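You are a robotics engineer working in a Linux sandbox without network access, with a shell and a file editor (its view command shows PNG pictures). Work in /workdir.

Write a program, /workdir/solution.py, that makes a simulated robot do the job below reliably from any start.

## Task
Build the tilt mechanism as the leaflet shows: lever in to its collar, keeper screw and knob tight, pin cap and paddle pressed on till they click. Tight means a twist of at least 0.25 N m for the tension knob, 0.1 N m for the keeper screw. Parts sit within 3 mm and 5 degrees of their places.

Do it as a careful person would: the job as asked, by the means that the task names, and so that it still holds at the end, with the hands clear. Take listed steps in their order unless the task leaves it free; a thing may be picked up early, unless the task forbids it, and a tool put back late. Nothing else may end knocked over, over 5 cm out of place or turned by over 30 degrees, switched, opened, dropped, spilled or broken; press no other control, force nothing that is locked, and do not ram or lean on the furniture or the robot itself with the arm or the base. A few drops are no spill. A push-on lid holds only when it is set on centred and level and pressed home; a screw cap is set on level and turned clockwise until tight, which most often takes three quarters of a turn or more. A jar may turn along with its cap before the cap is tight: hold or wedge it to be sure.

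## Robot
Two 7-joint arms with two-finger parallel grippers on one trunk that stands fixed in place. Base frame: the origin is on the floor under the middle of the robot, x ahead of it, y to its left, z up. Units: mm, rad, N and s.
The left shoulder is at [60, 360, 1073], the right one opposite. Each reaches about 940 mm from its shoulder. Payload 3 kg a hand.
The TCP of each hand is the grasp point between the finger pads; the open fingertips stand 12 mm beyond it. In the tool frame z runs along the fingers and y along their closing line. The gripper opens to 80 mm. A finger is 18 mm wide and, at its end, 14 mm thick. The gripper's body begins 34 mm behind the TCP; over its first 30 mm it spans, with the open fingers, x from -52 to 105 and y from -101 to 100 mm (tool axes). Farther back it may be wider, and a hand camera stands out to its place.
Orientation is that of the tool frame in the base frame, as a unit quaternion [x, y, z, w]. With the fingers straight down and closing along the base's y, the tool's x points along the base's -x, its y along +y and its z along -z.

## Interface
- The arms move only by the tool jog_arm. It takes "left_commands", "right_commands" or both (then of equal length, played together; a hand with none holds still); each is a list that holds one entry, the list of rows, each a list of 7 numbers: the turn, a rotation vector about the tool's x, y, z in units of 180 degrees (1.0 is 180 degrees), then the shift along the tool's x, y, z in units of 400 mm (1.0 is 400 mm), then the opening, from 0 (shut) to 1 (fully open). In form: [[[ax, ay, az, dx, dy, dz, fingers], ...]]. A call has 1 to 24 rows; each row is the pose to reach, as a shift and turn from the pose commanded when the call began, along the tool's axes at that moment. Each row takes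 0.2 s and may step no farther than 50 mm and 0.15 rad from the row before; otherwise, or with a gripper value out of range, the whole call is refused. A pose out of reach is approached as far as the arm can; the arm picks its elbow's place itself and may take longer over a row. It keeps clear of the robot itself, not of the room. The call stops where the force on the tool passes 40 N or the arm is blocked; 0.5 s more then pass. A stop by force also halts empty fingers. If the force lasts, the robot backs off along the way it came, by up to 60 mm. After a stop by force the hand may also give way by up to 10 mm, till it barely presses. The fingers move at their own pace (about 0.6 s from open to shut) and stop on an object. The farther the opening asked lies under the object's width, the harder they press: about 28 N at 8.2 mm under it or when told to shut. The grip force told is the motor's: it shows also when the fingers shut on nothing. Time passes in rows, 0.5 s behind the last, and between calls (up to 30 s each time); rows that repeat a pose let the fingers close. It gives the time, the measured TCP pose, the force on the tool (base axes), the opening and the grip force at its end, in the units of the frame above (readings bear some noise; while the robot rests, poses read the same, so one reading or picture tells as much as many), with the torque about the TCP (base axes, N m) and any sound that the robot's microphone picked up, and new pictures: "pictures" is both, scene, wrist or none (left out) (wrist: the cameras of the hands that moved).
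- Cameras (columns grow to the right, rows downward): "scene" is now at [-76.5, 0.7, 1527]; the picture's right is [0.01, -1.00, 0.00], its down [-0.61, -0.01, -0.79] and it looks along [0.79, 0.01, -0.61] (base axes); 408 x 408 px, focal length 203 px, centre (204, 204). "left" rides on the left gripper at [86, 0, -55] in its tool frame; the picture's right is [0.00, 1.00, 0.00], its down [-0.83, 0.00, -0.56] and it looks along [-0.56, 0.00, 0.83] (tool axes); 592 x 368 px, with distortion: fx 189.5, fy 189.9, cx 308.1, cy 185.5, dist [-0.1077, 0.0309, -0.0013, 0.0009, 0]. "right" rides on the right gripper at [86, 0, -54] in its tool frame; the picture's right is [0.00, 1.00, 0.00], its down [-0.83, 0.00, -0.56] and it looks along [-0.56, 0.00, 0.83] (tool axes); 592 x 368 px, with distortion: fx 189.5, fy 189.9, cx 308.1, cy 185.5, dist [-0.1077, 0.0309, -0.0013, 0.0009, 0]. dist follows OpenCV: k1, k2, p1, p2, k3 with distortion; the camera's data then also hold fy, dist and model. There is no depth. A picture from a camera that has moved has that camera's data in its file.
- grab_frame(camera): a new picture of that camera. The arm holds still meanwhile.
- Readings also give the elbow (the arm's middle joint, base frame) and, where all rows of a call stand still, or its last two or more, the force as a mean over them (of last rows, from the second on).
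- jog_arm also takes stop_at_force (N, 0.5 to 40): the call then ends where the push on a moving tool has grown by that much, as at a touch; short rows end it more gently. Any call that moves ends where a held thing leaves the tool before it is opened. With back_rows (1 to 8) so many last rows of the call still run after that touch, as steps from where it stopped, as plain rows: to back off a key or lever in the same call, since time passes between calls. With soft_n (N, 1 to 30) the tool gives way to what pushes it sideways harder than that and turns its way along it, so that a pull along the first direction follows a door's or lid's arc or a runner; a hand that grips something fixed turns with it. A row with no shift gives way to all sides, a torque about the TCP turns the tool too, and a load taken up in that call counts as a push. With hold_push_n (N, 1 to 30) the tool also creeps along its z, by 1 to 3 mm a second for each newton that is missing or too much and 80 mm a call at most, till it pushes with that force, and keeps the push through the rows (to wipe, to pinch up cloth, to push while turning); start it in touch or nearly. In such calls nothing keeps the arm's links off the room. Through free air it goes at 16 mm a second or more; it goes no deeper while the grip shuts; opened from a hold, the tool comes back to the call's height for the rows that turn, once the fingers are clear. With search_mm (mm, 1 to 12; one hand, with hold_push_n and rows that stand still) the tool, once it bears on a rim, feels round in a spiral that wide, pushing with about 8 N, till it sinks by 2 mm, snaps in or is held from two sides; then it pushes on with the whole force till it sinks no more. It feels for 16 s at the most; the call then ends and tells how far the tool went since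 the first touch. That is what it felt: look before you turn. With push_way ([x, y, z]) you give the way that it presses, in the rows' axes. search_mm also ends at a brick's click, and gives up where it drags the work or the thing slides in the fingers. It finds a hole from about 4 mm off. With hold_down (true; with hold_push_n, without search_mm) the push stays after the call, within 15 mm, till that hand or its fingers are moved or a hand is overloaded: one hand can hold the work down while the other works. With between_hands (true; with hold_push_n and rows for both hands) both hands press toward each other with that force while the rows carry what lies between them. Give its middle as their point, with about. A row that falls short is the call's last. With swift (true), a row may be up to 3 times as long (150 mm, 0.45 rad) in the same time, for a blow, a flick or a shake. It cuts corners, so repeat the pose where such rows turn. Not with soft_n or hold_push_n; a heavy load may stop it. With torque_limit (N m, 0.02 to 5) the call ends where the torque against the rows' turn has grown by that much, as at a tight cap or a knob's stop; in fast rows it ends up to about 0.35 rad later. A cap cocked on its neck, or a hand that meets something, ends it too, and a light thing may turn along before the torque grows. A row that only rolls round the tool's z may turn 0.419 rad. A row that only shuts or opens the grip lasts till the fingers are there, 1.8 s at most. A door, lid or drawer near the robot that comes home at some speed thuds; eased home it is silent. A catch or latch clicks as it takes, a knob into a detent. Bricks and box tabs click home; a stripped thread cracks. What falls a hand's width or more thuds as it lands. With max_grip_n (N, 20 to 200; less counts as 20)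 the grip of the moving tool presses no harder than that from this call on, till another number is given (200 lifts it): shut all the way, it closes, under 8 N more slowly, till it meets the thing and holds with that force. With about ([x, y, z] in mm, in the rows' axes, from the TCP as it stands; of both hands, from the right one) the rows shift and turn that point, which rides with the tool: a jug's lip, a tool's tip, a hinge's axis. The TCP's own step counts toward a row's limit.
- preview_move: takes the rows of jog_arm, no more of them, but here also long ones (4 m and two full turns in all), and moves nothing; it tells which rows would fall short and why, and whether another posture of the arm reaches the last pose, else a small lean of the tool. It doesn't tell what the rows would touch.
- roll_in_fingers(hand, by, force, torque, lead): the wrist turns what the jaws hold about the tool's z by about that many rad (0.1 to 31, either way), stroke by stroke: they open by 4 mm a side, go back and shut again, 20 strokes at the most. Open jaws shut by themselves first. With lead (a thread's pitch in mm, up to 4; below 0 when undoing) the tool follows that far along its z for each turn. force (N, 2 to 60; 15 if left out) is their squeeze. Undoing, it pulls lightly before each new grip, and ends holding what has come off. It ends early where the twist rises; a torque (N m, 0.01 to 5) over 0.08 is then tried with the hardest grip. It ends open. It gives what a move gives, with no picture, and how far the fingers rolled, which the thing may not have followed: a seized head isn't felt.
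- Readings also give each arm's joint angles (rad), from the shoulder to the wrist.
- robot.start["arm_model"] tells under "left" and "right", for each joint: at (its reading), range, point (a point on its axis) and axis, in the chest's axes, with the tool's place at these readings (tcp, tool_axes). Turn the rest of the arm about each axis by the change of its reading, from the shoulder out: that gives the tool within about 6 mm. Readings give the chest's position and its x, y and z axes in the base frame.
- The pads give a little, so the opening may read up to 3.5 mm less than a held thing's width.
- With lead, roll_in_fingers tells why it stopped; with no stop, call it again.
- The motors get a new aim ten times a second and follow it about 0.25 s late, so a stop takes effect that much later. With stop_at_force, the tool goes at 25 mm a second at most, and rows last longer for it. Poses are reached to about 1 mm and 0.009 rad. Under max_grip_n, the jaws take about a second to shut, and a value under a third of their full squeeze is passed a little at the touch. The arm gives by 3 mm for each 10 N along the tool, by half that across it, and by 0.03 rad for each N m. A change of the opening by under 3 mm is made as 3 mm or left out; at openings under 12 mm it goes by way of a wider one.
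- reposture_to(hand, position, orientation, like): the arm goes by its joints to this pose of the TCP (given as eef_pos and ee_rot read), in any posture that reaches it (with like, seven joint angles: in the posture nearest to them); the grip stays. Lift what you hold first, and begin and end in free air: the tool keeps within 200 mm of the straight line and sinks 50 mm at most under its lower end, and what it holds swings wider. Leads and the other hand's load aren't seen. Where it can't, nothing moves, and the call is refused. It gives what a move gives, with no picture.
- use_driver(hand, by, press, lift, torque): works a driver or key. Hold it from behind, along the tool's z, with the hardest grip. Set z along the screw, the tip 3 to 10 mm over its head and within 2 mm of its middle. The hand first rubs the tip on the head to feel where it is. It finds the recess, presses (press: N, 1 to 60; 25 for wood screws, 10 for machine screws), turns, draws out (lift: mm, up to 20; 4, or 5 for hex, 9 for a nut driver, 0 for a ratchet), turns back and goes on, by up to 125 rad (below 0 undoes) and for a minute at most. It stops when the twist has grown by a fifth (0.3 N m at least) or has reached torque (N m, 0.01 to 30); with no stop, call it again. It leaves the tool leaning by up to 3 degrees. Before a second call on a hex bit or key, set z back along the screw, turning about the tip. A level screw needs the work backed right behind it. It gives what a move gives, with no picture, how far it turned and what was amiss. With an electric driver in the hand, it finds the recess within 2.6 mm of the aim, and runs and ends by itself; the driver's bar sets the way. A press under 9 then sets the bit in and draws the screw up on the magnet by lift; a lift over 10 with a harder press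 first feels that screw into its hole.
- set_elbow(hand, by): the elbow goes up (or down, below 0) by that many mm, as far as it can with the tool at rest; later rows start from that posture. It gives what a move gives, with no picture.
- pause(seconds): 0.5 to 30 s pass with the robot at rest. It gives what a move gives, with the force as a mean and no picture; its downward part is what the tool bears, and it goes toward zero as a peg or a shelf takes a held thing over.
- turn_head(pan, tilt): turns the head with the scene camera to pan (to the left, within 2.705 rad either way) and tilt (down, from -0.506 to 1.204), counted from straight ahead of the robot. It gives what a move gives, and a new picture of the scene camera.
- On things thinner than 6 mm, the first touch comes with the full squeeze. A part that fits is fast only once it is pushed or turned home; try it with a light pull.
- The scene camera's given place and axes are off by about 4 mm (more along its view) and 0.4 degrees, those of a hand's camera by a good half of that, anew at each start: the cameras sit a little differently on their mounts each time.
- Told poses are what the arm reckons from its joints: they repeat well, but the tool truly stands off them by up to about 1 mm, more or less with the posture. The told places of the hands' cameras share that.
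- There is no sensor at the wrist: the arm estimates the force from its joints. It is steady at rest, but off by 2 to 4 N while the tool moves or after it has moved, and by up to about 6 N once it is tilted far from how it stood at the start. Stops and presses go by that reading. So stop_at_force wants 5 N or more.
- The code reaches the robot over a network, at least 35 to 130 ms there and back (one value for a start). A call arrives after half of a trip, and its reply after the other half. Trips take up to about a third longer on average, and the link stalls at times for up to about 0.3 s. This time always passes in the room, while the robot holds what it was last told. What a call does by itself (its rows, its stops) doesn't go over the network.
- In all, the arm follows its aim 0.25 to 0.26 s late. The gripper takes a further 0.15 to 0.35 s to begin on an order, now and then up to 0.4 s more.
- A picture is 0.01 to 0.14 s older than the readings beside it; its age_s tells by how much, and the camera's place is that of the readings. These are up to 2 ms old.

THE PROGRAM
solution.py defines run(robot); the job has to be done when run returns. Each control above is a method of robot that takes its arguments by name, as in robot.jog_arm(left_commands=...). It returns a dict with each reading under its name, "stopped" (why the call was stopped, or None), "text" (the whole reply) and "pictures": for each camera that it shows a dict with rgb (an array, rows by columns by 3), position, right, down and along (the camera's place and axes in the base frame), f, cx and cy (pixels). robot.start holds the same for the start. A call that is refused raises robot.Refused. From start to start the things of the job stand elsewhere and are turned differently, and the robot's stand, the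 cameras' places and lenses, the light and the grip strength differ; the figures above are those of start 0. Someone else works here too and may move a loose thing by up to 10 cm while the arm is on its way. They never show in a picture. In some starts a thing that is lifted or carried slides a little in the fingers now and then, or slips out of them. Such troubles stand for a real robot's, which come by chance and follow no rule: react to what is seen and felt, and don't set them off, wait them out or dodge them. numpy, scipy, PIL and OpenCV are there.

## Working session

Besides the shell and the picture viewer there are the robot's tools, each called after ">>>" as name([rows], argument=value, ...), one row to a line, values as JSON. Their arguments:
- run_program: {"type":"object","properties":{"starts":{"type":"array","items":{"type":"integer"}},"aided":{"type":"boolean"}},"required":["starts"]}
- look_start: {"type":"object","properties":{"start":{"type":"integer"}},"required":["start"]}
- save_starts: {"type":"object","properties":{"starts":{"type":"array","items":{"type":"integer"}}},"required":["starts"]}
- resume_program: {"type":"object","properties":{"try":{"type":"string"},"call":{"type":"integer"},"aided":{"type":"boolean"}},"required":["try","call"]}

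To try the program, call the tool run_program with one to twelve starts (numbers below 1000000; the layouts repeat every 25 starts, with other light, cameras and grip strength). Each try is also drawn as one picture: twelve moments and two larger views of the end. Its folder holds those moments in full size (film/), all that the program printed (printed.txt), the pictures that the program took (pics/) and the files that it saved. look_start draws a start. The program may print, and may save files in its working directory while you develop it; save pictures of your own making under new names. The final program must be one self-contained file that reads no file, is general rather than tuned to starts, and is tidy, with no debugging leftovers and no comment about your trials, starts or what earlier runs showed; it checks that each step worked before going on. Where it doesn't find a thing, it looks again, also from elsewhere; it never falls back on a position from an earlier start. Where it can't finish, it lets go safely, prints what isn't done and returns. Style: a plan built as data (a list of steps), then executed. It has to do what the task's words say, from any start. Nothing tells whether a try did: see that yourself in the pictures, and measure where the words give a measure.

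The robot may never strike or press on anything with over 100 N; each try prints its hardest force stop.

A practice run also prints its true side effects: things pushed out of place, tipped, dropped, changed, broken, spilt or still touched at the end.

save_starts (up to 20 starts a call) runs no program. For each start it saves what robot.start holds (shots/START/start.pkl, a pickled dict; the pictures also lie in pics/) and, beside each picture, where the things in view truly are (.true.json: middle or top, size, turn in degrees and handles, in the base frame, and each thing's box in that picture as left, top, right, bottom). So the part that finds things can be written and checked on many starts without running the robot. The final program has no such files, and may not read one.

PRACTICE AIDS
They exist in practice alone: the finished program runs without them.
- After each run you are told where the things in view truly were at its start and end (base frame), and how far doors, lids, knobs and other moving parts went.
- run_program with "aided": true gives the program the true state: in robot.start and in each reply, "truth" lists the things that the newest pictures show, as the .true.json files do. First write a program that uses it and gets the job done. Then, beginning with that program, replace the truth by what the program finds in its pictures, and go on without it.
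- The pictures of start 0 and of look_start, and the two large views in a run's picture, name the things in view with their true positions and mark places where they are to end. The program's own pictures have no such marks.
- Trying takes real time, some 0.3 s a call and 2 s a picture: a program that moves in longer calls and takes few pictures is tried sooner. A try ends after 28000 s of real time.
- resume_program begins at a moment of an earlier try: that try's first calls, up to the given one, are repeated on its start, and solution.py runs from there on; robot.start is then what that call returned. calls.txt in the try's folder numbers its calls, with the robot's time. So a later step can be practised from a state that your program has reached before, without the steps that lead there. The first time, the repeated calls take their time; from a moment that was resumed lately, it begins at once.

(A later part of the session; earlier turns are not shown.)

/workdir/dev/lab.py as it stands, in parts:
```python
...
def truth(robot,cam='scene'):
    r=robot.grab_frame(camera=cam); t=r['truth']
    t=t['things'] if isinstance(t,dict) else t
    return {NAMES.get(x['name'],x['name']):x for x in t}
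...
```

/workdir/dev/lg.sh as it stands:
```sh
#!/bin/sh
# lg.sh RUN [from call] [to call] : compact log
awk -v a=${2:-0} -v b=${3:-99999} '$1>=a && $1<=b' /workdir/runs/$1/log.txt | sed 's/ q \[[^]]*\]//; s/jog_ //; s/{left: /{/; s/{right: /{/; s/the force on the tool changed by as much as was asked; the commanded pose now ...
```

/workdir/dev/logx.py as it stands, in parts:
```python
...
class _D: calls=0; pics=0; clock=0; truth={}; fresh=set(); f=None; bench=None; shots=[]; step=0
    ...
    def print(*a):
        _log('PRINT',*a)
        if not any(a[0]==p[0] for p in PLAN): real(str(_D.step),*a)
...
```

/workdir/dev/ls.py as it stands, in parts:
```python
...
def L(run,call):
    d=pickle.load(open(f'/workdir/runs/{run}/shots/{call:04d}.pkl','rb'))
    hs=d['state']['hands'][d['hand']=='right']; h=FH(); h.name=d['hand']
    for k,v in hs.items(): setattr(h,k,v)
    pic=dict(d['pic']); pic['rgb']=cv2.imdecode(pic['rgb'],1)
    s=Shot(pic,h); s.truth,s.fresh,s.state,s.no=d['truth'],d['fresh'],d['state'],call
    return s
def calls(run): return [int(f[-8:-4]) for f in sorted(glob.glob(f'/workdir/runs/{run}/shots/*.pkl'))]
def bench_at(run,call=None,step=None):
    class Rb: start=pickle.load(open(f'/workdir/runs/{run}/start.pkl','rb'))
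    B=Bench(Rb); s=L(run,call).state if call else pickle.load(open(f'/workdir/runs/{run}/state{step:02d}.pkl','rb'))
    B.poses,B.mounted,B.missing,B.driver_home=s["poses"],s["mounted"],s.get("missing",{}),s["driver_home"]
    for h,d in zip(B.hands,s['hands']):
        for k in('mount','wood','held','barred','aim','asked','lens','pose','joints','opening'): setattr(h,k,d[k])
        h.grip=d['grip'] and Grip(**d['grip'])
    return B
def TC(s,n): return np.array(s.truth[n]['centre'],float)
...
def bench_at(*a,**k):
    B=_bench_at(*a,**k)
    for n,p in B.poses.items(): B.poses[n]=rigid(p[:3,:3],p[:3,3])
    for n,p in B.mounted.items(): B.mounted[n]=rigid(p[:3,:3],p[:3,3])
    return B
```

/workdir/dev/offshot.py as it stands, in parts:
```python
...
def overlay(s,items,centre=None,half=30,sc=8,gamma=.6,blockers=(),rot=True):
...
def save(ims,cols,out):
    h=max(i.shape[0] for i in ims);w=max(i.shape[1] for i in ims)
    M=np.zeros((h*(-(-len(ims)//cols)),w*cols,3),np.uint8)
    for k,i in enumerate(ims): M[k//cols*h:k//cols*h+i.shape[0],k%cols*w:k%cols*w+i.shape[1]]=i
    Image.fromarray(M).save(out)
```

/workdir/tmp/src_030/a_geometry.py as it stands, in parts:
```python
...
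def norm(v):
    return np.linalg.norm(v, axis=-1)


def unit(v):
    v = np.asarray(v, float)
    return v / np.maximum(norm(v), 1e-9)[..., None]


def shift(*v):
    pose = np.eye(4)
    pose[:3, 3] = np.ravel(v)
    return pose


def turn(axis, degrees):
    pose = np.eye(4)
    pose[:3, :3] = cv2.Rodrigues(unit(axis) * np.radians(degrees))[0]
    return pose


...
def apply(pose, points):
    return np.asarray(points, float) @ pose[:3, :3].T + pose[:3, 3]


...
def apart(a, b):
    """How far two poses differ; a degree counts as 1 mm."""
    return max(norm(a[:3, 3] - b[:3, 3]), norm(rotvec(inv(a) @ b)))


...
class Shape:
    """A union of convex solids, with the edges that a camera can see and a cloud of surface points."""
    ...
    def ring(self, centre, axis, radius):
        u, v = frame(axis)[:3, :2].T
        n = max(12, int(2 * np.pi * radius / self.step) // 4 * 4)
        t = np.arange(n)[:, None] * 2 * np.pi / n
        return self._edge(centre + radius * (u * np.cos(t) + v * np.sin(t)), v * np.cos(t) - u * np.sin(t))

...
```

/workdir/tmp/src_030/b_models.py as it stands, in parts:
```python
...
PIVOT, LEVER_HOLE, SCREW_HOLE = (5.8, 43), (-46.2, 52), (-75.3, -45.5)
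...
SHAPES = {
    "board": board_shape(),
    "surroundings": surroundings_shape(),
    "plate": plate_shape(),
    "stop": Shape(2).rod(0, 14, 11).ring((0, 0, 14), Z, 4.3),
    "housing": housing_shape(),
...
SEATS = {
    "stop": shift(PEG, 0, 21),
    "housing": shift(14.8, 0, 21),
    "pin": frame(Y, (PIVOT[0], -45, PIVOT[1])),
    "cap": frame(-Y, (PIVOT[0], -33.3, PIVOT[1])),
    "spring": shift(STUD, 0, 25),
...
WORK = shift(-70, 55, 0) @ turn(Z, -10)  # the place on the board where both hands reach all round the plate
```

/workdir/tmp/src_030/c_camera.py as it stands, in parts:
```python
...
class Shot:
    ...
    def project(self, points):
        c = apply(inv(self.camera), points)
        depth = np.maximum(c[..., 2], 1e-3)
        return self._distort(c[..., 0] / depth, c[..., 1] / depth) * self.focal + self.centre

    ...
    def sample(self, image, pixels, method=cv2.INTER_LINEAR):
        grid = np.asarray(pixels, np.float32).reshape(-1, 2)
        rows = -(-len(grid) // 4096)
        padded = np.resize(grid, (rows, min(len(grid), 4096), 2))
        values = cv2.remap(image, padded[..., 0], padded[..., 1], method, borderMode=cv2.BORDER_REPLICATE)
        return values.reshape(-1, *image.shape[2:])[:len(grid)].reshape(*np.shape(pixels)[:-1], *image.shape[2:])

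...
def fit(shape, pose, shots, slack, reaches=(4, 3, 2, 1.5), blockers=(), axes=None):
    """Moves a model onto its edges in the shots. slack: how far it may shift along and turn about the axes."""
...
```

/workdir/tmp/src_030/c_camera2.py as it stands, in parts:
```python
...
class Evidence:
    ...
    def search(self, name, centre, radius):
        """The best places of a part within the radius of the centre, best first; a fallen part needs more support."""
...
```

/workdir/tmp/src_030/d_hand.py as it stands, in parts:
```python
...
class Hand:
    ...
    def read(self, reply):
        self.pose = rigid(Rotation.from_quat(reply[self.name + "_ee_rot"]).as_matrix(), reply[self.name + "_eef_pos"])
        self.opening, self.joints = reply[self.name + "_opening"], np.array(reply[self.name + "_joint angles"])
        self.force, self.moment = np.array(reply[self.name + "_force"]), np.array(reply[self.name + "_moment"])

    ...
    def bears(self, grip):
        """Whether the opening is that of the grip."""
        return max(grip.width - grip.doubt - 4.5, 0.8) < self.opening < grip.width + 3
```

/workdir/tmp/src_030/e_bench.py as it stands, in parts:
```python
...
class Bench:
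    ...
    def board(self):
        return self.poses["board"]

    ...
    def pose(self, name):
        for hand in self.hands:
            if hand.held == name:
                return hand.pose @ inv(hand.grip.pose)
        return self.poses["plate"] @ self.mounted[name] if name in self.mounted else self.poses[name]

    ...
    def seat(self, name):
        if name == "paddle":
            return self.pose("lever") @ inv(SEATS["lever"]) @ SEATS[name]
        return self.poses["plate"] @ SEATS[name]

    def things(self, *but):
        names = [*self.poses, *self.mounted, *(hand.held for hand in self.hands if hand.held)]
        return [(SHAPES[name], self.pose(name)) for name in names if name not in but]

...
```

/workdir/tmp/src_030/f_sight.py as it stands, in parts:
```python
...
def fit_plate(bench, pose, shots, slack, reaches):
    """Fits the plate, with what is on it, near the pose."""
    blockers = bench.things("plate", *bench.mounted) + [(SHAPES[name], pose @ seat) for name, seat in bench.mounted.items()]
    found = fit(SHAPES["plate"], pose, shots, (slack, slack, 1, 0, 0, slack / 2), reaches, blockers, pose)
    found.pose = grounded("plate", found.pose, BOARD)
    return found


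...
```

```bash
cd /workdir; for s in 5 10; do echo "== $s"; W=260 sh dev/lg.sh 030_start$s | awk '/STEP 7/{f=1} /STEP 8/{f=0} f' | grep -E "insert>feel|check_load|INSERTED|SEAT|PICK|CONFIRM" | grep -v LOOK | cut -c1-150 ; done; echo;  W=260 sh dev/lg.sh 030_start10 | awk '/STEP 12/{f=1} /STEP 13/{f=0} f' | grep -E "insert>feel|check_load|INSERTED|SEAT|PICK|CONFIRM" | grep -v LOOK | cut -c1-150 | head -18;  W=260 sh dev/lg.sh 030_start7 | awk '/STEP 16/{f=1} /STEP 17/{f=0} f' | grep -E "insert>feel|check_load|INSERTED|SEAT|heard" | grep -v LOOK | cut -c1-170
```

```text
== 5
 208 408.5 CONFIRM spring True err[-0.5,-0.2,-0.4] tilt 0 z [0,0,1.0]
 208 408.5 PICK spring left grip 1 cost 1.9 to [762.3,35.4,774.1]
 218 426.9 FIT check_load spring shots [218] sup 0.44 n 79 moved [0.5,-0.8,0.7] turned [0,0,0.0] err[0.2,0.9,0.1] tilt 1
219 428.0 l {2,saf: 6} p [760.8,36.4,874.0] z [0.14,-0.21,-0.97] F [2.0,-0.5,-1.2] op 33.0 insert>insert>feel
220 433.4 l {24,saf: 6} p [760.1,36.5,827.0] z [0.14,-0.21,-0.97] F [-0.1,-0.9,-0.3] op 33.0 insert>insert>feel
221 436.1 l {11,saf: 6} p [761.0,36.0,814.9] z [0.15,-0.21,-0.97] F [1.2,-1.3,-1.1] op 33.0 STOP:row 10: TOUCH insert>insert>feel
223 438.9 l {8,saf: 9} p [760.5,36.7,814.9] z [0.15,-0.22,-0.96] F [0.4,0.1,-1.4] op 33.0 STOP:row 8: TOUCH insert>insert>feel
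225 441.8 l {8,saf: 9} p [761.9,35.9,815.0] z [0.15,-0.22,-0.96] F [0.9,0.4,-1.3] op 33.0 STOP:row 8: TOUCH insert>insert>feel
227 444.8 l {9,saf: 9} p [759.6,36.6,814.9] z [0.15,-0.22,-0.96] F [0.6,0.5,-0.4] op 33.0 STOP:row 8: TOUCH insert>insert>feel
229 447.7 l {8,saf: 9} p [760.8,37.5,814.9] z [0.15,-0.22,-0.96] F [1.0,0.4,-0.1] op 33.0 STOP:row 7: TOUCH insert>insert>feel
231 450.8 l {9,saf: 9} p [760.8,35.0,810.0] z [0.15,-0.21,-0.97] F [-1.0,1.3,3.5] op 33.0 insert>insert>feel
 231 450.8 INSERTED spring True in seat frame [0.8,-1.2,0.5]
 236 458.4 SEAT spring True true-in-plate [65.1,0.4,45.0] want [65.4,0,44.6]
== 10
 301 599.9 CONFIRM spring True err[1.0,-0.3,-0.4] tilt 0 z [0,0,1.0]
 301 599.9 PICK spring left grip 0 cost 0.6 to [755.4,43.7,774.0]
 311 617.7 FIT check_load spring shots [311] sup 0.35 n 79 moved [0.4,-0.3,0.2] turned [0,0,0.0] err[1.6,-1.7,-0.4] tilt 0
312 618.6 l {1,saf: 6} p [755.6,43.1,873.7] z [-0.01,0,-1.0] F [-0.3,-0.4,-1.0] op 34.0 insert>insert>feel
313 623.9 l {24,saf: 6} p [754.8,43.4,826.1] z [0,0,-1.0] F [-0.2,-0.4,-0.5] op 34.0 insert>insert>feel
314 626.2 l {10,saf: 6} p [756.2,44.0,814.6] z [0,0,-1.0] F [0.4,-0.6,1.0] op 34.0 STOP:row 9: TOUCH insert>insert>feel
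316 628.9 l {7,saf: 9} p [755.9,43.8,814.6] z [-0.01,0,-1.0] F [0.5,-1.8,1.1] op 34.0 STOP:row 7: TOUCH insert>insert>feel
318 631.7 l {7,saf: 9} p [756.7,43.8,814.4] z [-0.01,0,-1.0] F [-0.3,-2.3,0.4] op 34.0 STOP:row 7: TOUCH insert>insert>feel
320 634.6 l {8,saf: 9} p [754.2,44.2,814.2] z [0,0,-1.0] F [-0.1,-0.7,0.4] op 33.8 STOP:row 8: TOUCH insert>insert>feel
322 637.3 l {7,saf: 9} p [756.2,45.5,814.4] z [0,0,-1.0] F [0.1,-0.6,0.7] op 33.8 STOP:row 7: TOUCH insert>insert>feel
324 640.2 l {8,saf: 9} p [754.6,42.6,809.0] z [0,0,-1.0] F [1.4,-1.3,4.2] op 33.5 insert>insert>feel
 324 640.2 INSERTED spring True in seat frame [-0.2,-1.4,-0.6]
 329 647.1 SEAT spring True true-in-plate [63.1,-1.1,45.0] want [65.4,0,44.6]

 465 1048.4 CONFIRM keeper True err[-1.2,0.4,0.1] dyaw 0.9 tilt 0 z [0,0,1.0]
 465 1048.4 PICK keeper right grip 0 cost 1.8 to [622.7,23.1,786.8]
 476 1071.2 FIT check_load keeper shots [476] sup 0.14 n 166 moved [0.1,0.8,0.4] turned [0,0.1,-0.0] err[-1.4,3.5,5.7] dyaw 0.1 tilt 1
477 1072.1 r {1,saf: 6} p [636.1,18.2,851.2] z [0.03,0.17,-0.98] F [-0.3,-1.0,-2.5] op 25.2 insert>insert>feel
478 1075.1 r {16,saf: 6} p [636.3,18.9,834.7] z [0.03,0.17,-0.98] F [-0.4,0.1,-1.5] op 25.2 STOP:row 12: TOUCH insert>insert>feel
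480 1077.6 r {10,saf: 9} p [636.8,19.5,834.3] z [0.03,0.17,-0.98] F [-1.3,0,-1.1] op 25.2 STOP:row 6: TOUCH insert>insert>feel
482 1080.5 r {11,saf: 9} p [635.3,19.4,834.3] z [0.03,0.17,-0.98] F [1.4,-1.7,0.4] op 25.2 STOP:row 8: TOUCH insert>insert>feel
484 1083.4 r {11,saf: 9} p [636.7,19.6,834.1] z [0.03,0.17,-0.98] F [1.1,0.1,-2.8] op 25.2 STOP:row 8: TOUCH insert>insert>feel
486 1086.4 r {11,saf: 9} p [636.1,18.8,834.1] z [0.03,0.17,-0.98] F [0.7,-0.3,-1.5] op 25.2 STOP:row 8: TOUCH insert>insert>feel
488 1089.5 r {10,saf: 9} p [636.0,21.0,831.1] z [0.03,0.17,-0.98] F [-0.3,0.4,-1.5] op 25.2 STOP:row 9: TOUCH insert>insert>feel
490 1092.6 r {11,saf: 9} p [635.3,19.0,833.8] z [0.03,0.17,-0.98] F [1.9,-1.2,-2.4] op 25.2 STOP:row 9: TOUCH insert>insert>feel
492 1095.6 r {11,saf: 9} p [636.6,20.8,831.0] z [0.03,0.17,-0.98] F [0,0.7,-2.7] op 25.2 STOP:row 8: TOUCH insert>insert>feel
494 1098.5 r {11,saf: 9} p [637.4,18.0,833.7] z [0.03,0.17,-0.98] F [-0.1,0.5,-0.3] op 25.2 STOP:row 8: TOUCH insert>insert>feel
496 1101.5 r {11,saf: 9} p [635.8,20.7,833.8] z [0.03,0.17,-0.98] F [-0.1,-0.2,-2.4] op 25.2 STOP:row 8: TOUCH insert>insert>feel
498 1103.6 r {4,saf: 20} p [634.7,21.2,850.6] z [0.03,0.17,-0.98] F [-2.1,0.4,-2.8] op 25.2 insert>insert>feel
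 498 1103.6 INSERTED keeper False in seat frame [1.7,-1.3,25.7]
 502 1112.8 FIT check_load keeper shots [502] sup 0.14 n 166 moved [-0.5,0.5,0.5] turned [0,0,-0.0] err[-2.5,2.4,6.0] dyaw 0.1 tilt 2
 513 1134.9 CONFIRM keeper True err[-0.8,0.2,0.2] dyaw 1.1 tilt 0 z [0,0,1.0]
 504 1318.5 SEAT lever True true-in-plate [-44.7,-68.8,50.0] want [-46.2,-69.0,52.0]
 524 1357.9 FIT check_load paddle shots [524] sup 0.45 n 90 moved [-0.1,-0.3,-0.2] turned [0.1,0,-0.1] err[-1.2,0.2,0.1] tilt 92
525 1358.9 r {1,saf: 6} p [611.2,-134.7,802.9] z [-0.08,0.04,-1.0] F [-0.5,-1.3,0.4] op 14.0 insert>insert>feel
526 1361.1 r {17,saf: 6} p [613.1,-124.2,803.6] z [-0.08,0.04,-1.0] F [0,-1.5,0.2] op 14.0 STOP:row 8: TOUCH insert>insert>feel
528 1363.6 r {15,saf: 9} p [613.0,-124.8,803.6] z [-0.08,0.04,-1.0] F [-0.2,-2.7,1.6] op 14.0 STOP:row 5: TOUCH insert>insert>feel
530 1366.2 r {15,saf: 9} p [613.2,-125.2,801.9] z [-0.08,0.04,-1.0] F [1.1,-2.2,1.0] op 14.0 STOP:row 6: TOUCH insert>insert>feel
532 1370.9 r {16,saf: 9} p [615.6,-104.4,805.6] z [-0.08,0.03,-1.0] F [-2.6,-8.6,2.0] op 14.0 insert>insert>feel
 532 1370.9 INSERTED paddle True in seat frame [-1.5,-0.4,-0.2]
 544 1395.2 l {2,right: 2} p [652.7,110.3,786.8] z [-0.11,-0.75,-0.65] F [5.8,21.6,-0.8] op 0.0 ['heard: snap'] press_on>squeeze
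 552 1413.9 SEAT paddle True true-in-plate [-44.7,-195.7,48.0] want [-46.2,-195.8,52.0]
```

```bash
cd /workdir; cat > /tmp/load.py <<'E'
import re,glob,sys,numpy as np,collections
run=sys.argv[1]
out=collections.defaultdict(list)
for d in sorted(glob.glob(f'/workdir/runs/{run}_start*'),key=lambda p:int(p.split('start')[1])):
    s=d.split('start')[1]; n=0
    for l in open(d+'/log.txt'):
        m=re.search(r'^ *(\d+).*FIT check_load (.*?) shots \S+ sup (\S+) n (\d+).*err(\[.*?\]).*tilt (\d+)',l)
        if m:
            e=np.array(eval(m[5])); out[m[2]].append('%s:%s'%(s,m[3][1:])+('(%s@%s t%s)'%(','.join('%.0f'%x for x in e),m[1],m[6]) if np.linalg.norm(e)>2.7 else ''))
for k,v in out.items(): print(k,' '.join(v))
E
python3 /tmp/load.py 030
```

```text
plate 0:.15(-1,0,4@33 t0) 1:.41 2:.15(0,1,4@33 t0) 3:.08(1,-0,10@35 t0) 4:.25 5:.19(3,1,5@35 t2) 6:.47 7:.39 8:.43 9:.42 10:.13(1,-1,6@92 t1) 11:.35
stop 0:.36 1:.35 2:.39 3:.45 4:.42 4:.50 5:.33 6:.35 6:.44 7:.15(31,-82,20@73 t0) 7:.26 8:.33 9:.37 10:.52 10:.08(1,-0,20@131 t0) 10:.40 11:.39 11:.53
housing 0:.40 1:.30 2:.35 3:.36 4:.31 5:.33 6:.34 7:.32 8:.33 9:.33 10:.32 11:.46 11:.28
pin 0:.43 1:.37 2:.53 3:.67 4:.59 5:.51 6:.24 7:.34 8:.48 9:.40 10:.49 10:.20 11:.34
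cap 0:.54 1:.59 1:.26 2:.33 3:.35 4:.37(-0,-1,-3@229 t90) 5:.48 6:.31 7:.44 7:.61 8:.53 8:.52 9:.59 9:.48 10:.34 11:.56(-0,-2,-2@232 t90)
spring 0:.37 1:.35 2:.43 3:.42 5:.44 6:.41 7:.30 8:.37 9:.33 10:.35 11:.36
sleeve 0:.36 0:.37 1:.33 2:.36 3:.48 5:.18 5:.39 6:.44 7:.22 7:.30 8:.35 8:.41 9:.05(1,0,-3@237 t7) 9:.34 10:.36 11:.32
washer 0:.58 1:.62 2:.66 3:.63 5:.62 6:.66 7:.53 8:.67 9:.22(0,0,4@281 t0) 10:.63 11:.48
knob 0:.14 1:.22 1:.26 2:.28 3:.23 3:.28 4:.24 5:.22 5:.27 6:.25 6:.20 7:.27 8:.28 9:.20 10:.24 11:.12
lever 0:.75 1:.54 2:.58 3:.61 5:.49 6:.45 7:.59 8:.47 9:.54 10:.57 11:.65
keeper 0:.60 1:.45 2:.33 3:.38 5:.46 6:.35 7:.56 8:.57 9:.54 10:.14(-1,4,6@476 t1) 10:.14(-2,2,6@502 t2) 10:.44 11:.47
screw 0:.11(1,-4,0@369 t76) 0:.57 1:.33(3,-0,2@415 t16) 1:.27 1:.43 2:.46 3:.59(-2,2,-1@372 t1) 5:.58(3,-5,0@411 t76) 5:.35 6:.33 6:.44 7:.56 8:.52(-1,1,2@391 t3) 9:.45 9:.59 10:.00(-0,1,3@603 t108) 10:.46 10:.42(3,1,2@655 t78) 10:.45 11:.54
screwdriver 0:.30(0,-2,-3@418 t35) 0:.34(3,1,-4@445 t32) 0:.17(3,-2,-4@456 t2) 1:.25(-1,-1,-3@489 t36) 2:.16(-1,-2,-2@388 t36) 2:.59(1,2,-4@478 t33) 2:.20(0,-1,-3@489 t9) 3:.25 3:.14(24,-3,8@428 t42) 3:.13(3,5,9@439 t11) 5:.21 5:.24(-0,3,-7@546 t31) 5:.20(-0,-1,-4@557 t3) 6:.19 6:.48(1,1,-4@524 t34) 6:.22 7:.25(-1,-3,-2@454 t35) 7:.21(5,6,-4@482 t32) 7:.13(3,1,-5@493 t3) 8:.31 8:.51(-0,2,-4@496 t33) 8:.26 9:.38(-1,-3,-4@440 t35) 9:.43(1,2,-3@483 t32) 9:.36(1,-2,-2@494 t11) 10:.19 10:.33(2,1,-4@753 t32) 10:.20 11:.36(-2,-3,-2@450 t35) 11:.47(1,2,-4@477 t33) 11:.12
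paddle 0:.42 7:.45 9:.50 10:.29(0,3,0@795 t92) 11:.47
gas lift 0:.57 7:.10(-2,1,5@569 t0) 9:.43 10:.64 11:.45(-1,-2,-1@558 t0)
```

```bash
cd /workdir; export OMP_NUM_THREADS=1; cat > /tmp/t.py <<'E'
exec(open('/workdir/dev/ls.py').read())
for st in (0,7,9,10,11):
    run=f'030_start{st}'; cs=calls(run)
    for c in (cs[9],cs[-1]):
        t=L(run,c).truth
        print(st,c,[(n,t[n]['yaw'],t[n].get('tilt')) for n in ('plate','lever','paddle','pin','cap','gas lift')])
print(t['paddle'],t['lever'])
E
python3 /tmp/t.py; grep -h "PICK lever\|PICK paddle" runs/030_start{0,7,9}/log.txt
```

```text
0 19 [('plate', -90.0, 0), ('lever', -180.0, 90), ('paddle', 97.0, 90), ('pin', -180.0, 90), ('cap', -54.0, 0), ('gas lift', 0.0, 90)]
0 534 [('plate', -100.0, 0), ('lever', 166.0, 91), ('paddle', 128.0, 91), ('pin', -10.0, 90), ('cap', 170.0, 90), ('gas lift', -18.0, 0)]
7 19 [('plate', -90.0, 0), ('lever', -180.0, 90), ('paddle', 94.0, 90), ('pin', -180.0, 90), ('cap', 175.0, 0), ('gas lift', 0.0, 90)]
7 580 [('plate', -100.0, 0), ('lever', 166.0, 91), ('paddle', 90.0, 91), ('pin', -9.0, 90), ('cap', -10.0, 90), ('gas lift', -14.0, 0)]
9 19 [('plate', -90.0, 0), ('lever', -180.0, 90), ('paddle', 96.0, 90), ('pin', -180.0, 90), ('cap', -179.0, 0), ('gas lift', 0.0, 90)]
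9 573 [('plate', -100.0, 0), ('lever', 166.0, 91), ('paddle', 28.0, 91), ('pin', 170.0, 90), ('cap', -10.0, 90), ('gas lift', -25.0, 0)]
10 19 [('plate', -170.0, 0), ('lever', -180.0, 90), ('paddle', 97.0, 90), ('pin', -180.0, 90), ('cap', -54.0, 0), ('gas lift', 0.0, 90)]
10 842 [('plate', -100.0, 0), ('lever', -6.0, 91), ('paddle', 167.0, 91), ('pin', 170.0, 90), ('cap', 170.0, 90), ('gas lift', -47.0, 0)]
11 19 [('plate', 176.0, 0), ('lever', -180.0, 90), ('paddle', 98.0, 90), ('pin', -180.0, 90), ('cap', 147.0, 0), ('gas lift', 1.0, 90)]
11 566 [('plate', -100.0, 0), ('lever', 166.0, 91), ('paddle', 146.0, 91), ('pin', -10.0, 90), ('cap', -10.0, 90), ('gas lift', -18.0, 0)]
{'name': 'height paddle', 'centre': [612.0, -132.0, 797.0], 'size': [16.0, 44.0, 78.0], 'yaw': 146.0, 'tilt': 91, 'foot_top_z': [788.0, 806.0]} {'name': 'height lever', 'centre': [633.0, -7.0, 799.0], 'size': [18.0, 18.0, 220.0], 'yaw': 166.0, 'tilt': 91, 'foot_top_z': [786.0, 811.0]}
 303  741.8   PICK lever right grip 0 cost 0.7 to [653.5, 105.3, 801.2]
 472 1237.2   PICK paddle right grip 2 cost 1.4 to [620.6, -90.7, 796.5]
 370  864.7   PICK lever right grip 0 cost 0.7 to [650.4, 104.5, 801.1]
 509 1326.4   PICK paddle right grip 2 cost 1.4 to [617.2, -91.5, 795.3]
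 320  786.9   PICK lever right grip 0 cost 0.7 to [651.6, 150.0, 801.0]
 510 1388.2   PICK paddle right grip 2 cost 1.4 to [619.7, -45.4, 796.8]
```

```bash
cd /workdir; for s in 0 1 2 3 5 6 7 8 9 10 11; do echo -n "$s: "; W=300 sh dev/lg.sh 030_start$s | awk '/STEP (6|16) /{printf " || "} /squeeze *$/ && /\{2,/ || /heard: snap/ {for(i=1;i<=NF;i++) if($i=="F"){split($(i+1),a,","); printf "%s",a[2]}; if(/snap/) printf "*%s",(/insert/?"ins":""); if(/STOP/) printf "S"; printf " "}'; echo; done; grep -i "force stop\|hardest" runs/030_start*/printed.txt | head -12; grep -n "81\b" runs/030_start4/calls.txt | head -3; sed -n 245,250p runs/030_start4/calls.txt | cut -c1-200
```

```text
0:  || 3.0 7.0 12.8 16.8*  || 5.1 9.5 15.2 22.2* 
1:  || 5.0 10.1 15.8 19.0* 
2:  || 5.2 11.0 17.8 20.2* 
3:  || 6.2 11.5* 
5:  || 3.4 9.1 13.0* 
6:  || 4.0 9.3 14.2* 
7:  || 4.9 10.3 15.4 20.3*  || 3.3 10 16.3 21.6* 
8:  || 3.2 8.7 14.4* 
9:  || 3.8 9.6 13.9*  || 4.8 9.3 17.5* 
10:  || 4.5 9.9 14.4*  || 3.8 10.1 15.7* 
11:  || 4.7 9.1 14.6 18.5*  || 5.1 11.4 16.9 21.8* 
38:38 81.5 s jog_arm
39:39 81.6 s grab_frame
81:81 168.3 s grab_frame
245 497.8 s jog_arm
246 498.8 s jog_arm
247 499.9 s jog_arm
248 501.1 s jog_arm
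249 503.3 s jog_arm
250 504.5 s jog_arm
```

```bash
cd /workdir; export OMP_NUM_THREADS=1
cat > dev/k3.py <<'E'
exec(open('/workdir/dev/ls.py').read())
import collections
order=['stop','housing','pin','cap','spring','sleeve','washer','knob','lever','keeper','screw','paddle','gas lift']
neg=collections.defaultdict(list)
for st in (0,1,2,3,5,6,7,8,9,11):
    run=f'030_start{st}'
    cs=[int(l.split()[0]) for l in open(f'runs/{run}/log.txt') if 'FIT fit_plate' in l and 'shots' in l]
    looks={int(l.split()[0]) for l in open(f'runs/{run}/log.txt') if 'LOOK' in l and 'view' in l}
    for c in sorted(set(cs)&looks):
        B=bench_at(run,c)
        nxt=[n for n in order if n not in B.mounted]
        if not nxt or 'plate' not in B.poses or apart(B.poses['plate'],B.board@WORK)>10: continue
        s=L(run,c); B.poses['plate']=fit_plate(B,B.poses['plate'],[s],2,(4,3,2,1.5)).pose
        for n in nxt[:2] if nxt[0] in('pin','lever','washer') else nxt[:1]:
            if n=='paddle' and 'lever' not in B.mounted: continue
            put=B.seat(n)@shift(0,0,7.5*(n=='screw'))
            f=fit(SHAPES[n],put,[s],(2,)*6,(5,4,3,2,1.5),B.things(n))
            if f.count>20: neg[n].append(f.support)
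for n in order: print(n,len(neg[n]),np.round(sorted(neg[n])[::-1][:8],2).tolist())
E
python3 dev/k3.py
```

```text
stop 17 [0.11, 0.11, 0.1, 0.1, 0.09, 0.09, 0.09, 0.09]
housing 9 [0.09, 0.09, 0.09, 0.09, 0.09, 0.08, 0.08, 0.06]
pin 9 [0.25, 0.23, 0.23, 0.2, 0.15, 0.15, 0.14, 0.12]
cap 9 [0.21, 0.17, 0.16, 0.15, 0.13, 0.13, 0.12, 0.11]
spring 18 [0.15, 0.14, 0.13, 0.12, 0.12, 0.11, 0.11, 0.1]
sleeve 9 [0.2, 0.19, 0.19, 0.18, 0.17, 0.16, 0.16, 0.15]
washer 9 [0.4, 0.4, 0.4, 0.39, 0.39, 0.34, 0.31, 0.28]
knob 19 [0.2, 0.2, 0.19, 0.18, 0.18, 0.16, 0.16, 0.16]
lever 18 [0.19, 0.18, 0.17, 0.17, 0.17, 0.16, 0.16, 0.15]
keeper 27 [0.5, 0.46, 0.4, 0.35, 0.32, 0.26, 0.26, 0.25]
screw 11 [0.33, 0.31, 0.31, 0.31, 0.3, 0.3, 0.29, 0.24]
paddle 12 [0.17, 0.15, 0.12, 0.11, 0.09, 0.09, 0.08, 0.07]
gas lift 0 []
```

```bash
cd /workdir; export OMP_NUM_THREADS=1; cat > dev/k4.py <<'E'
exec(open('/workdir/dev/ls.py').read())
ims=[]
for key,sts in (('check_seat screw',(0,2,5,6,10,3)),('check_seat keeper',(0,2,5,6,8,9))):
  for st in sts:
    run=f'030_start{st}'
    c=[int(l.split()[0]) for l in open(f'/workdir/runs/{run}/log.txt') if key in l and 'FIT' in l][-1]
    s=L(run,c); B=bench_at(run,c)
    P=fit_plate(B,B.poses['plate'],[s],1.5,(4,3,2,1.5)).pose
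    ims.append(overlay(s,[(SHAPES['screw'],P@SEATS['screw']@shift(0,0,7))] if st==0 else [],apply(P@SEATS['screw'],(0,0,14)),half=27,sc=4,gamma=.7))
save(ims,6,'/workdir/tmp/v.png')
E
python3 dev/k4.py
```

```text
(no output)
```

View /workdir/tmp/v.png

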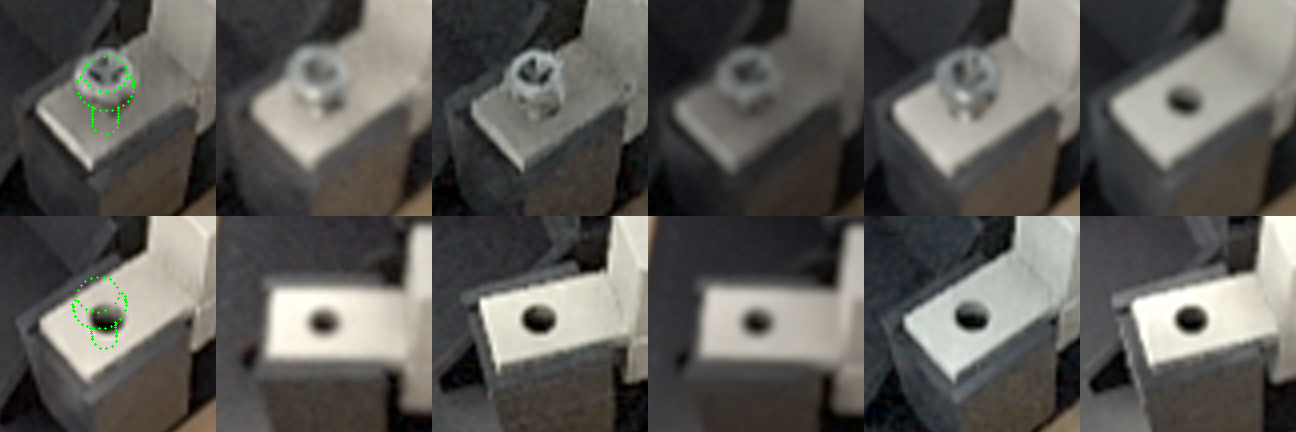

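```bash
cd /workdir; export OMP_NUM_THREADS=1; cat > dev/k5.py <<'E'
exec(open('/workdir/dev/ls.py').read())
def find_hole(shot, face, radius, reach):
    spots = np.moveaxis(np.mgrid[-reach:reach + 0.1:0.25, -reach:reach + 0.1:0.25, :1], 0, -1).reshape(-1, 1, 3)
    circle = np.array([turn(Z, degrees)[:3, 0] for degrees in range(0, 360, 20)])
    rim, inside = (shot.sample(shot.tone, shot.project(apply(face, spots + r * circle))) for r in (radius, 0.35 * radius))
    contrast = np.quantile(rim, 0.1, 1) - inside.mean(1)
    return contrast.max(), spots[contrast.argmax(), 0]
def lastcall(run,key): 
    c=[int(l.split()[0]) for l in open(f'/workdir/runs/{run}/log.txt') if key in l and 'FIT' in l]
    return c
for key in ('check_seat screw','check_seat keeper'):
  o=[]
  for st in range(12):
    run=f'030_start{st}'
    for c in lastcall(run,key)[-1:]:
        s=L(run,c); B=bench_at(run,c); P=fit_plate(B,B.poses['plate'],[s],1.5,(4,3,2,1.5)).pose
        k,p=find_hole(s,P@shift(*SCREW_HOLE,59.5),5.5,3); o.append('%d:%.2f(%.1f,%.1f)'%(st,k,*p[:2]))
  print(key,*o)
o=[]
for st in range(12):
    run=f'030_start{st}'
    for l in open(f'/workdir/runs/{run}/log.txt'):
        if 'CONFIRM cap True' in l:
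            c=int(l.split()[0]); cs=[x for x in calls(run) if x<=c][-2:]; t=TC(L(run,c),'cap')
            o.append('%d:'%st+'/'.join('%.2f'%find_hole(L(run,x),shift(t+8.4*Z),6,2)[0] for x in cs)+'t%d'%L(run,c).truth['cap']['tilt'])
print('cap',*o)
ims=[]
for st in range(12):
    run=f'030_start{st}'
    for c in [c for c in lastcall(run,'check_load screw') if any('take_aim' in l and l.split()[0]==str(c) for l in open(f'/workdir/runs/{run}/log.txt'))][:1]:
        s=L(run,c); B=bench_at(run,c); B.right.pose=s.tool; p=B.pose('screw')
        k,d=find_hole(s,p@shift(0,0,15),4,3); print(st,'%.2f'%k,(p[:3,:3]@d),end=' | ')
        ims.append(overlay(s,[(Shape(1.5).ring((0,0,15),Z,4.8),p@shift(d))],apply(p,(0,0,14)),half=20,sc=5.4,gamma=.7))
for c in (211,212): ims.append(overlay(L('030_start4',max(x for x in calls('030_start4') if x<=c)),[],TC(L('030_start4',212),'cap'),half=27,sc=4,gamma=.8))
save(ims,6,'/workdir/tmp/v.png')
E
python3 dev/k5.py
```

```text
check_seat screw 0:0.14(1.2,-1.0) 1:-0.10(3.0,-3.0) 2:0.17(1.8,-1.8) 3:0.85(1.0,0.8) 5:0.13(0.5,-1.2) 6:0.10(0.5,-1.0) 7:0.07(3.0,3.0) 8:0.17(1.2,-1.5) 9:0.16(1.2,-1.2) 10:0.04(2.8,-1.8) 11:0.18(1.5,-1.2)
check_seat keeper 0:1.26(1.0,0.0) 1:0.63(-0.5,-2.0) 2:1.02(0.8,0.2) 3:0.87(1.5,0.0) 5:1.58(0.5,0.2) 6:1.01(1.0,0.2) 7:1.40(1.0,0.0) 8:1.36(1.0,0.2) 9:1.66(1.2,0.2) 10:0.28(-3.0,0.0) 11:1.50(0.8,-0.2)
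cap 0:-0.07/-0.08t0 1:-0.04/-0.02t0 1:-0.02/-0.07t0 2:-0.05/0.02t0 3:-0.00/-0.01t0 4:0.01/0.00t0 4:0.89/1.41t180 5:-0.04/-0.08t0 6:-0.06/0.01t0 7:-0.07/-0.09t0 7:-0.04/-0.15t0 8:-0.06/-0.05t0 8:-0.06/-0.01t0 9:-0.03/-0.02t0 9:-0.02/-0.05t0 10:-0.01/-0.23t0 11:0.00/-0.03t0
0 -0.01 [-1.  -0.3  0. ] | 1 0.07 [-1.  -0.3  0. ] | 2 -0.25 [ 0.2  3.  -0. ] | 3 -0.07 [ 1.8 -0.4  0. ] | 5 0.08 [ 0.3 -0.2  0. ] | 6 -0.04 [-1.2 -0.1 -0. ] | 7 0.00 [0.5 0.  0. ] | 8 0.18 [-0.   0.2 -0. ] | 9 0.11 [-0.1 -0.5 -0. ] | 10 -0.20 [-1.2 -0.1  0. ] | 11 0.02 [0. 0. 0.] | 
```

View /workdir/tmp/v.png

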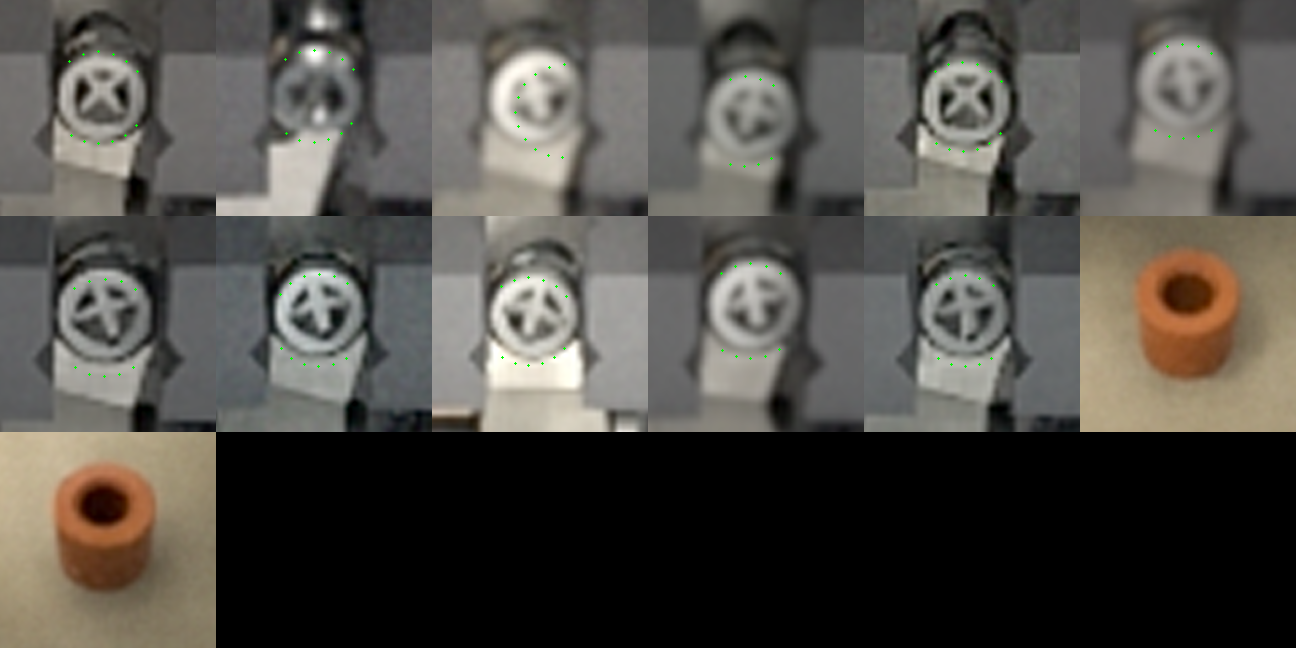

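```bash
cd /workdir; export OMP_NUM_THREADS=1; cat > dev/k6.py <<'E'
exec(open('/workdir/dev/ls.py').read())
def find_ring(shot, face, bright, dark, reach):
    spots = np.moveaxis(np.mgrid[-reach:reach + 0.1:0.25, -reach:reach + 0.1:0.25, :1], 0, -1).reshape(-1, 1, 3)
    circle = np.array([turn(Z, degrees)[:3, 0] for degrees in range(0, 360, 15)])
    tones = [shot.sample(shot.tone, shot.project(apply(face, spots + radius * circle))) for radius in (bright, dark)]
    contrast = np.sort(tones[0] - tones[1])[:, :12].mean(1)
    return contrast.max(), spots[contrast.argmax(), 0]
def lastcall(run,key): return [int(l.split()[0]) for l in open(f'/workdir/runs/{run}/log.txt') if key in l and 'FIT' in l]
for key in ('check_seat screw','check_seat keeper'):
  o=[]
  for st in range(12):
    run=f'030_start{st}'
    for c in lastcall(run,key)[-1:]:
        s=L(run,c); B=bench_at(run,c); P=fit_plate(B,B.poses['plate'],[s],1.5,(4,3,2,1.5)).pose
        k,p=find_ring(s,P@shift(*SCREW_HOLE,59.5),5.5,1.8,3); o.append('%d:%.2f(%.1f,%.1f)'%(st,k,*p[:2]))
  print(key,*o)
ims=[]
for st in range(12):
    run=f'030_start{st}'
    for c in [c for c in lastcall(run,'check_load screw') if any('take_aim' in l and l.split()[0]==str(c) for l in open(f'/workdir/runs/{run}/log.txt'))][-1:]:
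        s=L(run,c); B=bench_at(run,c); B.right.pose=s.tool; p=B.pose('screw')
        k,d=find_ring(s,p@shift(0,0,14.8),3.6,5.2,3); print(st,'%.2f'%k,(p[:3,:3]@d),end=' | ')
        ims.append(overlay(s,[(Shape(1.5).ring((0,0,14.8),Z,4.6),p@shift(d))],apply(p,(0,0,14)),half=20,sc=5.4,gamma=.7))
save(ims,6,'/workdir/tmp/v.png')
print()
import collections
out=collections.defaultdict(list)
for st in range(12):
    run=f'030_start{st}'
    for l in open(f'/workdir/runs/{run}/log.txt'):
        m=re.search(r'^ *(\d+).*FIT check_load (.*?) shots',l)
        if not m or m[2] in('screw','screwdriver'): continue
        c,n=int(m[1]),m[2]; s=L(run,c); B=bench_at(run,c); h=getattr(B,s.hand.name); h.pose=s.tool
        down=unit(-Z+h.pose[:3,1]*h.pose[2,1])
        fs=[fit(SHAPES[n],shift(k*down)@B.pose(n),[s],(1,.1,.5,.2,.4,.2),(4,3,2,1.5),B.things(n),h.pose) for k in (0,3,6,9)]
        sc=[f.support*w for f,w in zip(fs,(1,.8,.72,.65))]; k=int(np.argmax(sc))
        if k: out[n].append('%d@%d: k%d %.2f>%.2f err %.1f>%.1f'%(st,c,k,fs[0].support,fs[k].support,*(norm(apply(f.pose,SHAPES[n].middle)-TC(s,n)) for f in (fs[0],fs[k]))))
for k,v in out.items(): print(k,' | '.join(v))
E
python3 dev/k6.py
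```

```text
check_seat screw 0:0.16(0.2,-1.2) 1:0.12(3.0,-3.0) 2:0.24(2.0,-1.5) 3:0.87(0.5,0.5) 5:0.13(1.5,-1.8) 6:0.16(-1.0,-0.5) 7:0.06(-1.0,-1.5) 8:0.21(1.2,-1.2) 9:0.22(1.2,-1.2) 10:0.14(2.5,-1.5) 11:0.24(1.2,-1.2)
check_seat keeper 0:1.21(0.5,-0.5) 1:0.84(-0.8,-2.0) 2:1.09(0.5,0.0) 3:0.89(0.8,0.0) 5:1.53(0.2,0.2) 6:1.07(0.8,0.2) 7:1.37(0.8,-0.2) 8:1.31(0.5,0.2) 9:1.71(1.0,0.2) 10:0.54(-1.5,0.0) 11:1.46(0.5,-0.2)
0 0.19 [-1.2 -0.1  0. ] | 1 0.40 [-0.3  0.2  0. ] | 2 0.14 [-1.  -0.1  0. ] | 3 0.22 [1.2 0.1 0. ] | 5 0.21 [-0.2 -0.   0. ] | 6 0.18 [-2.  -0.2 -0. ] | 7 0.19 [-1.2 -0.1 -0. ] | 8 0.26 [-1.3  0.1 -0. ] | 9 0.05 [-1.   0.2  0. ] | 10 0.18 [-1.  -0.1  0. ] | 11 0.08 [-1.2 -0.4  0. ] | 
plate 0@33: k1 0.15>0.46 err 4.6>0.3 | 2@33: k1 0.15>0.44 err 4.3>1.2 | 3@35: k3 0.08>0.52 err 10.4>0.7 | 4@56: k1 0.25>0.34 err 1.3>0.6 | 5@35: k2 0.19>0.34 err 5.8>2.8 | 10@92: k2 0.13>0.38 err 5.9>1.1
cap 4@229: k2 0.37>0.53 err 2.8>8.5
gas lift 7@569: k2 0.10>0.48 err 5.4>2.2
sleeve 9@237: k1 0.05>0.14 err 3.6>6.4
washer 9@281: k1 0.22>0.61 err 4.0>0.8
stop 10@131: k2 0.08>0.12 err 20.4>14.3
keeper 10@476: k1 0.14>0.39 err 6.8>2.5 | 10@502: k2 0.14>0.35 err 7.0>2.6
```

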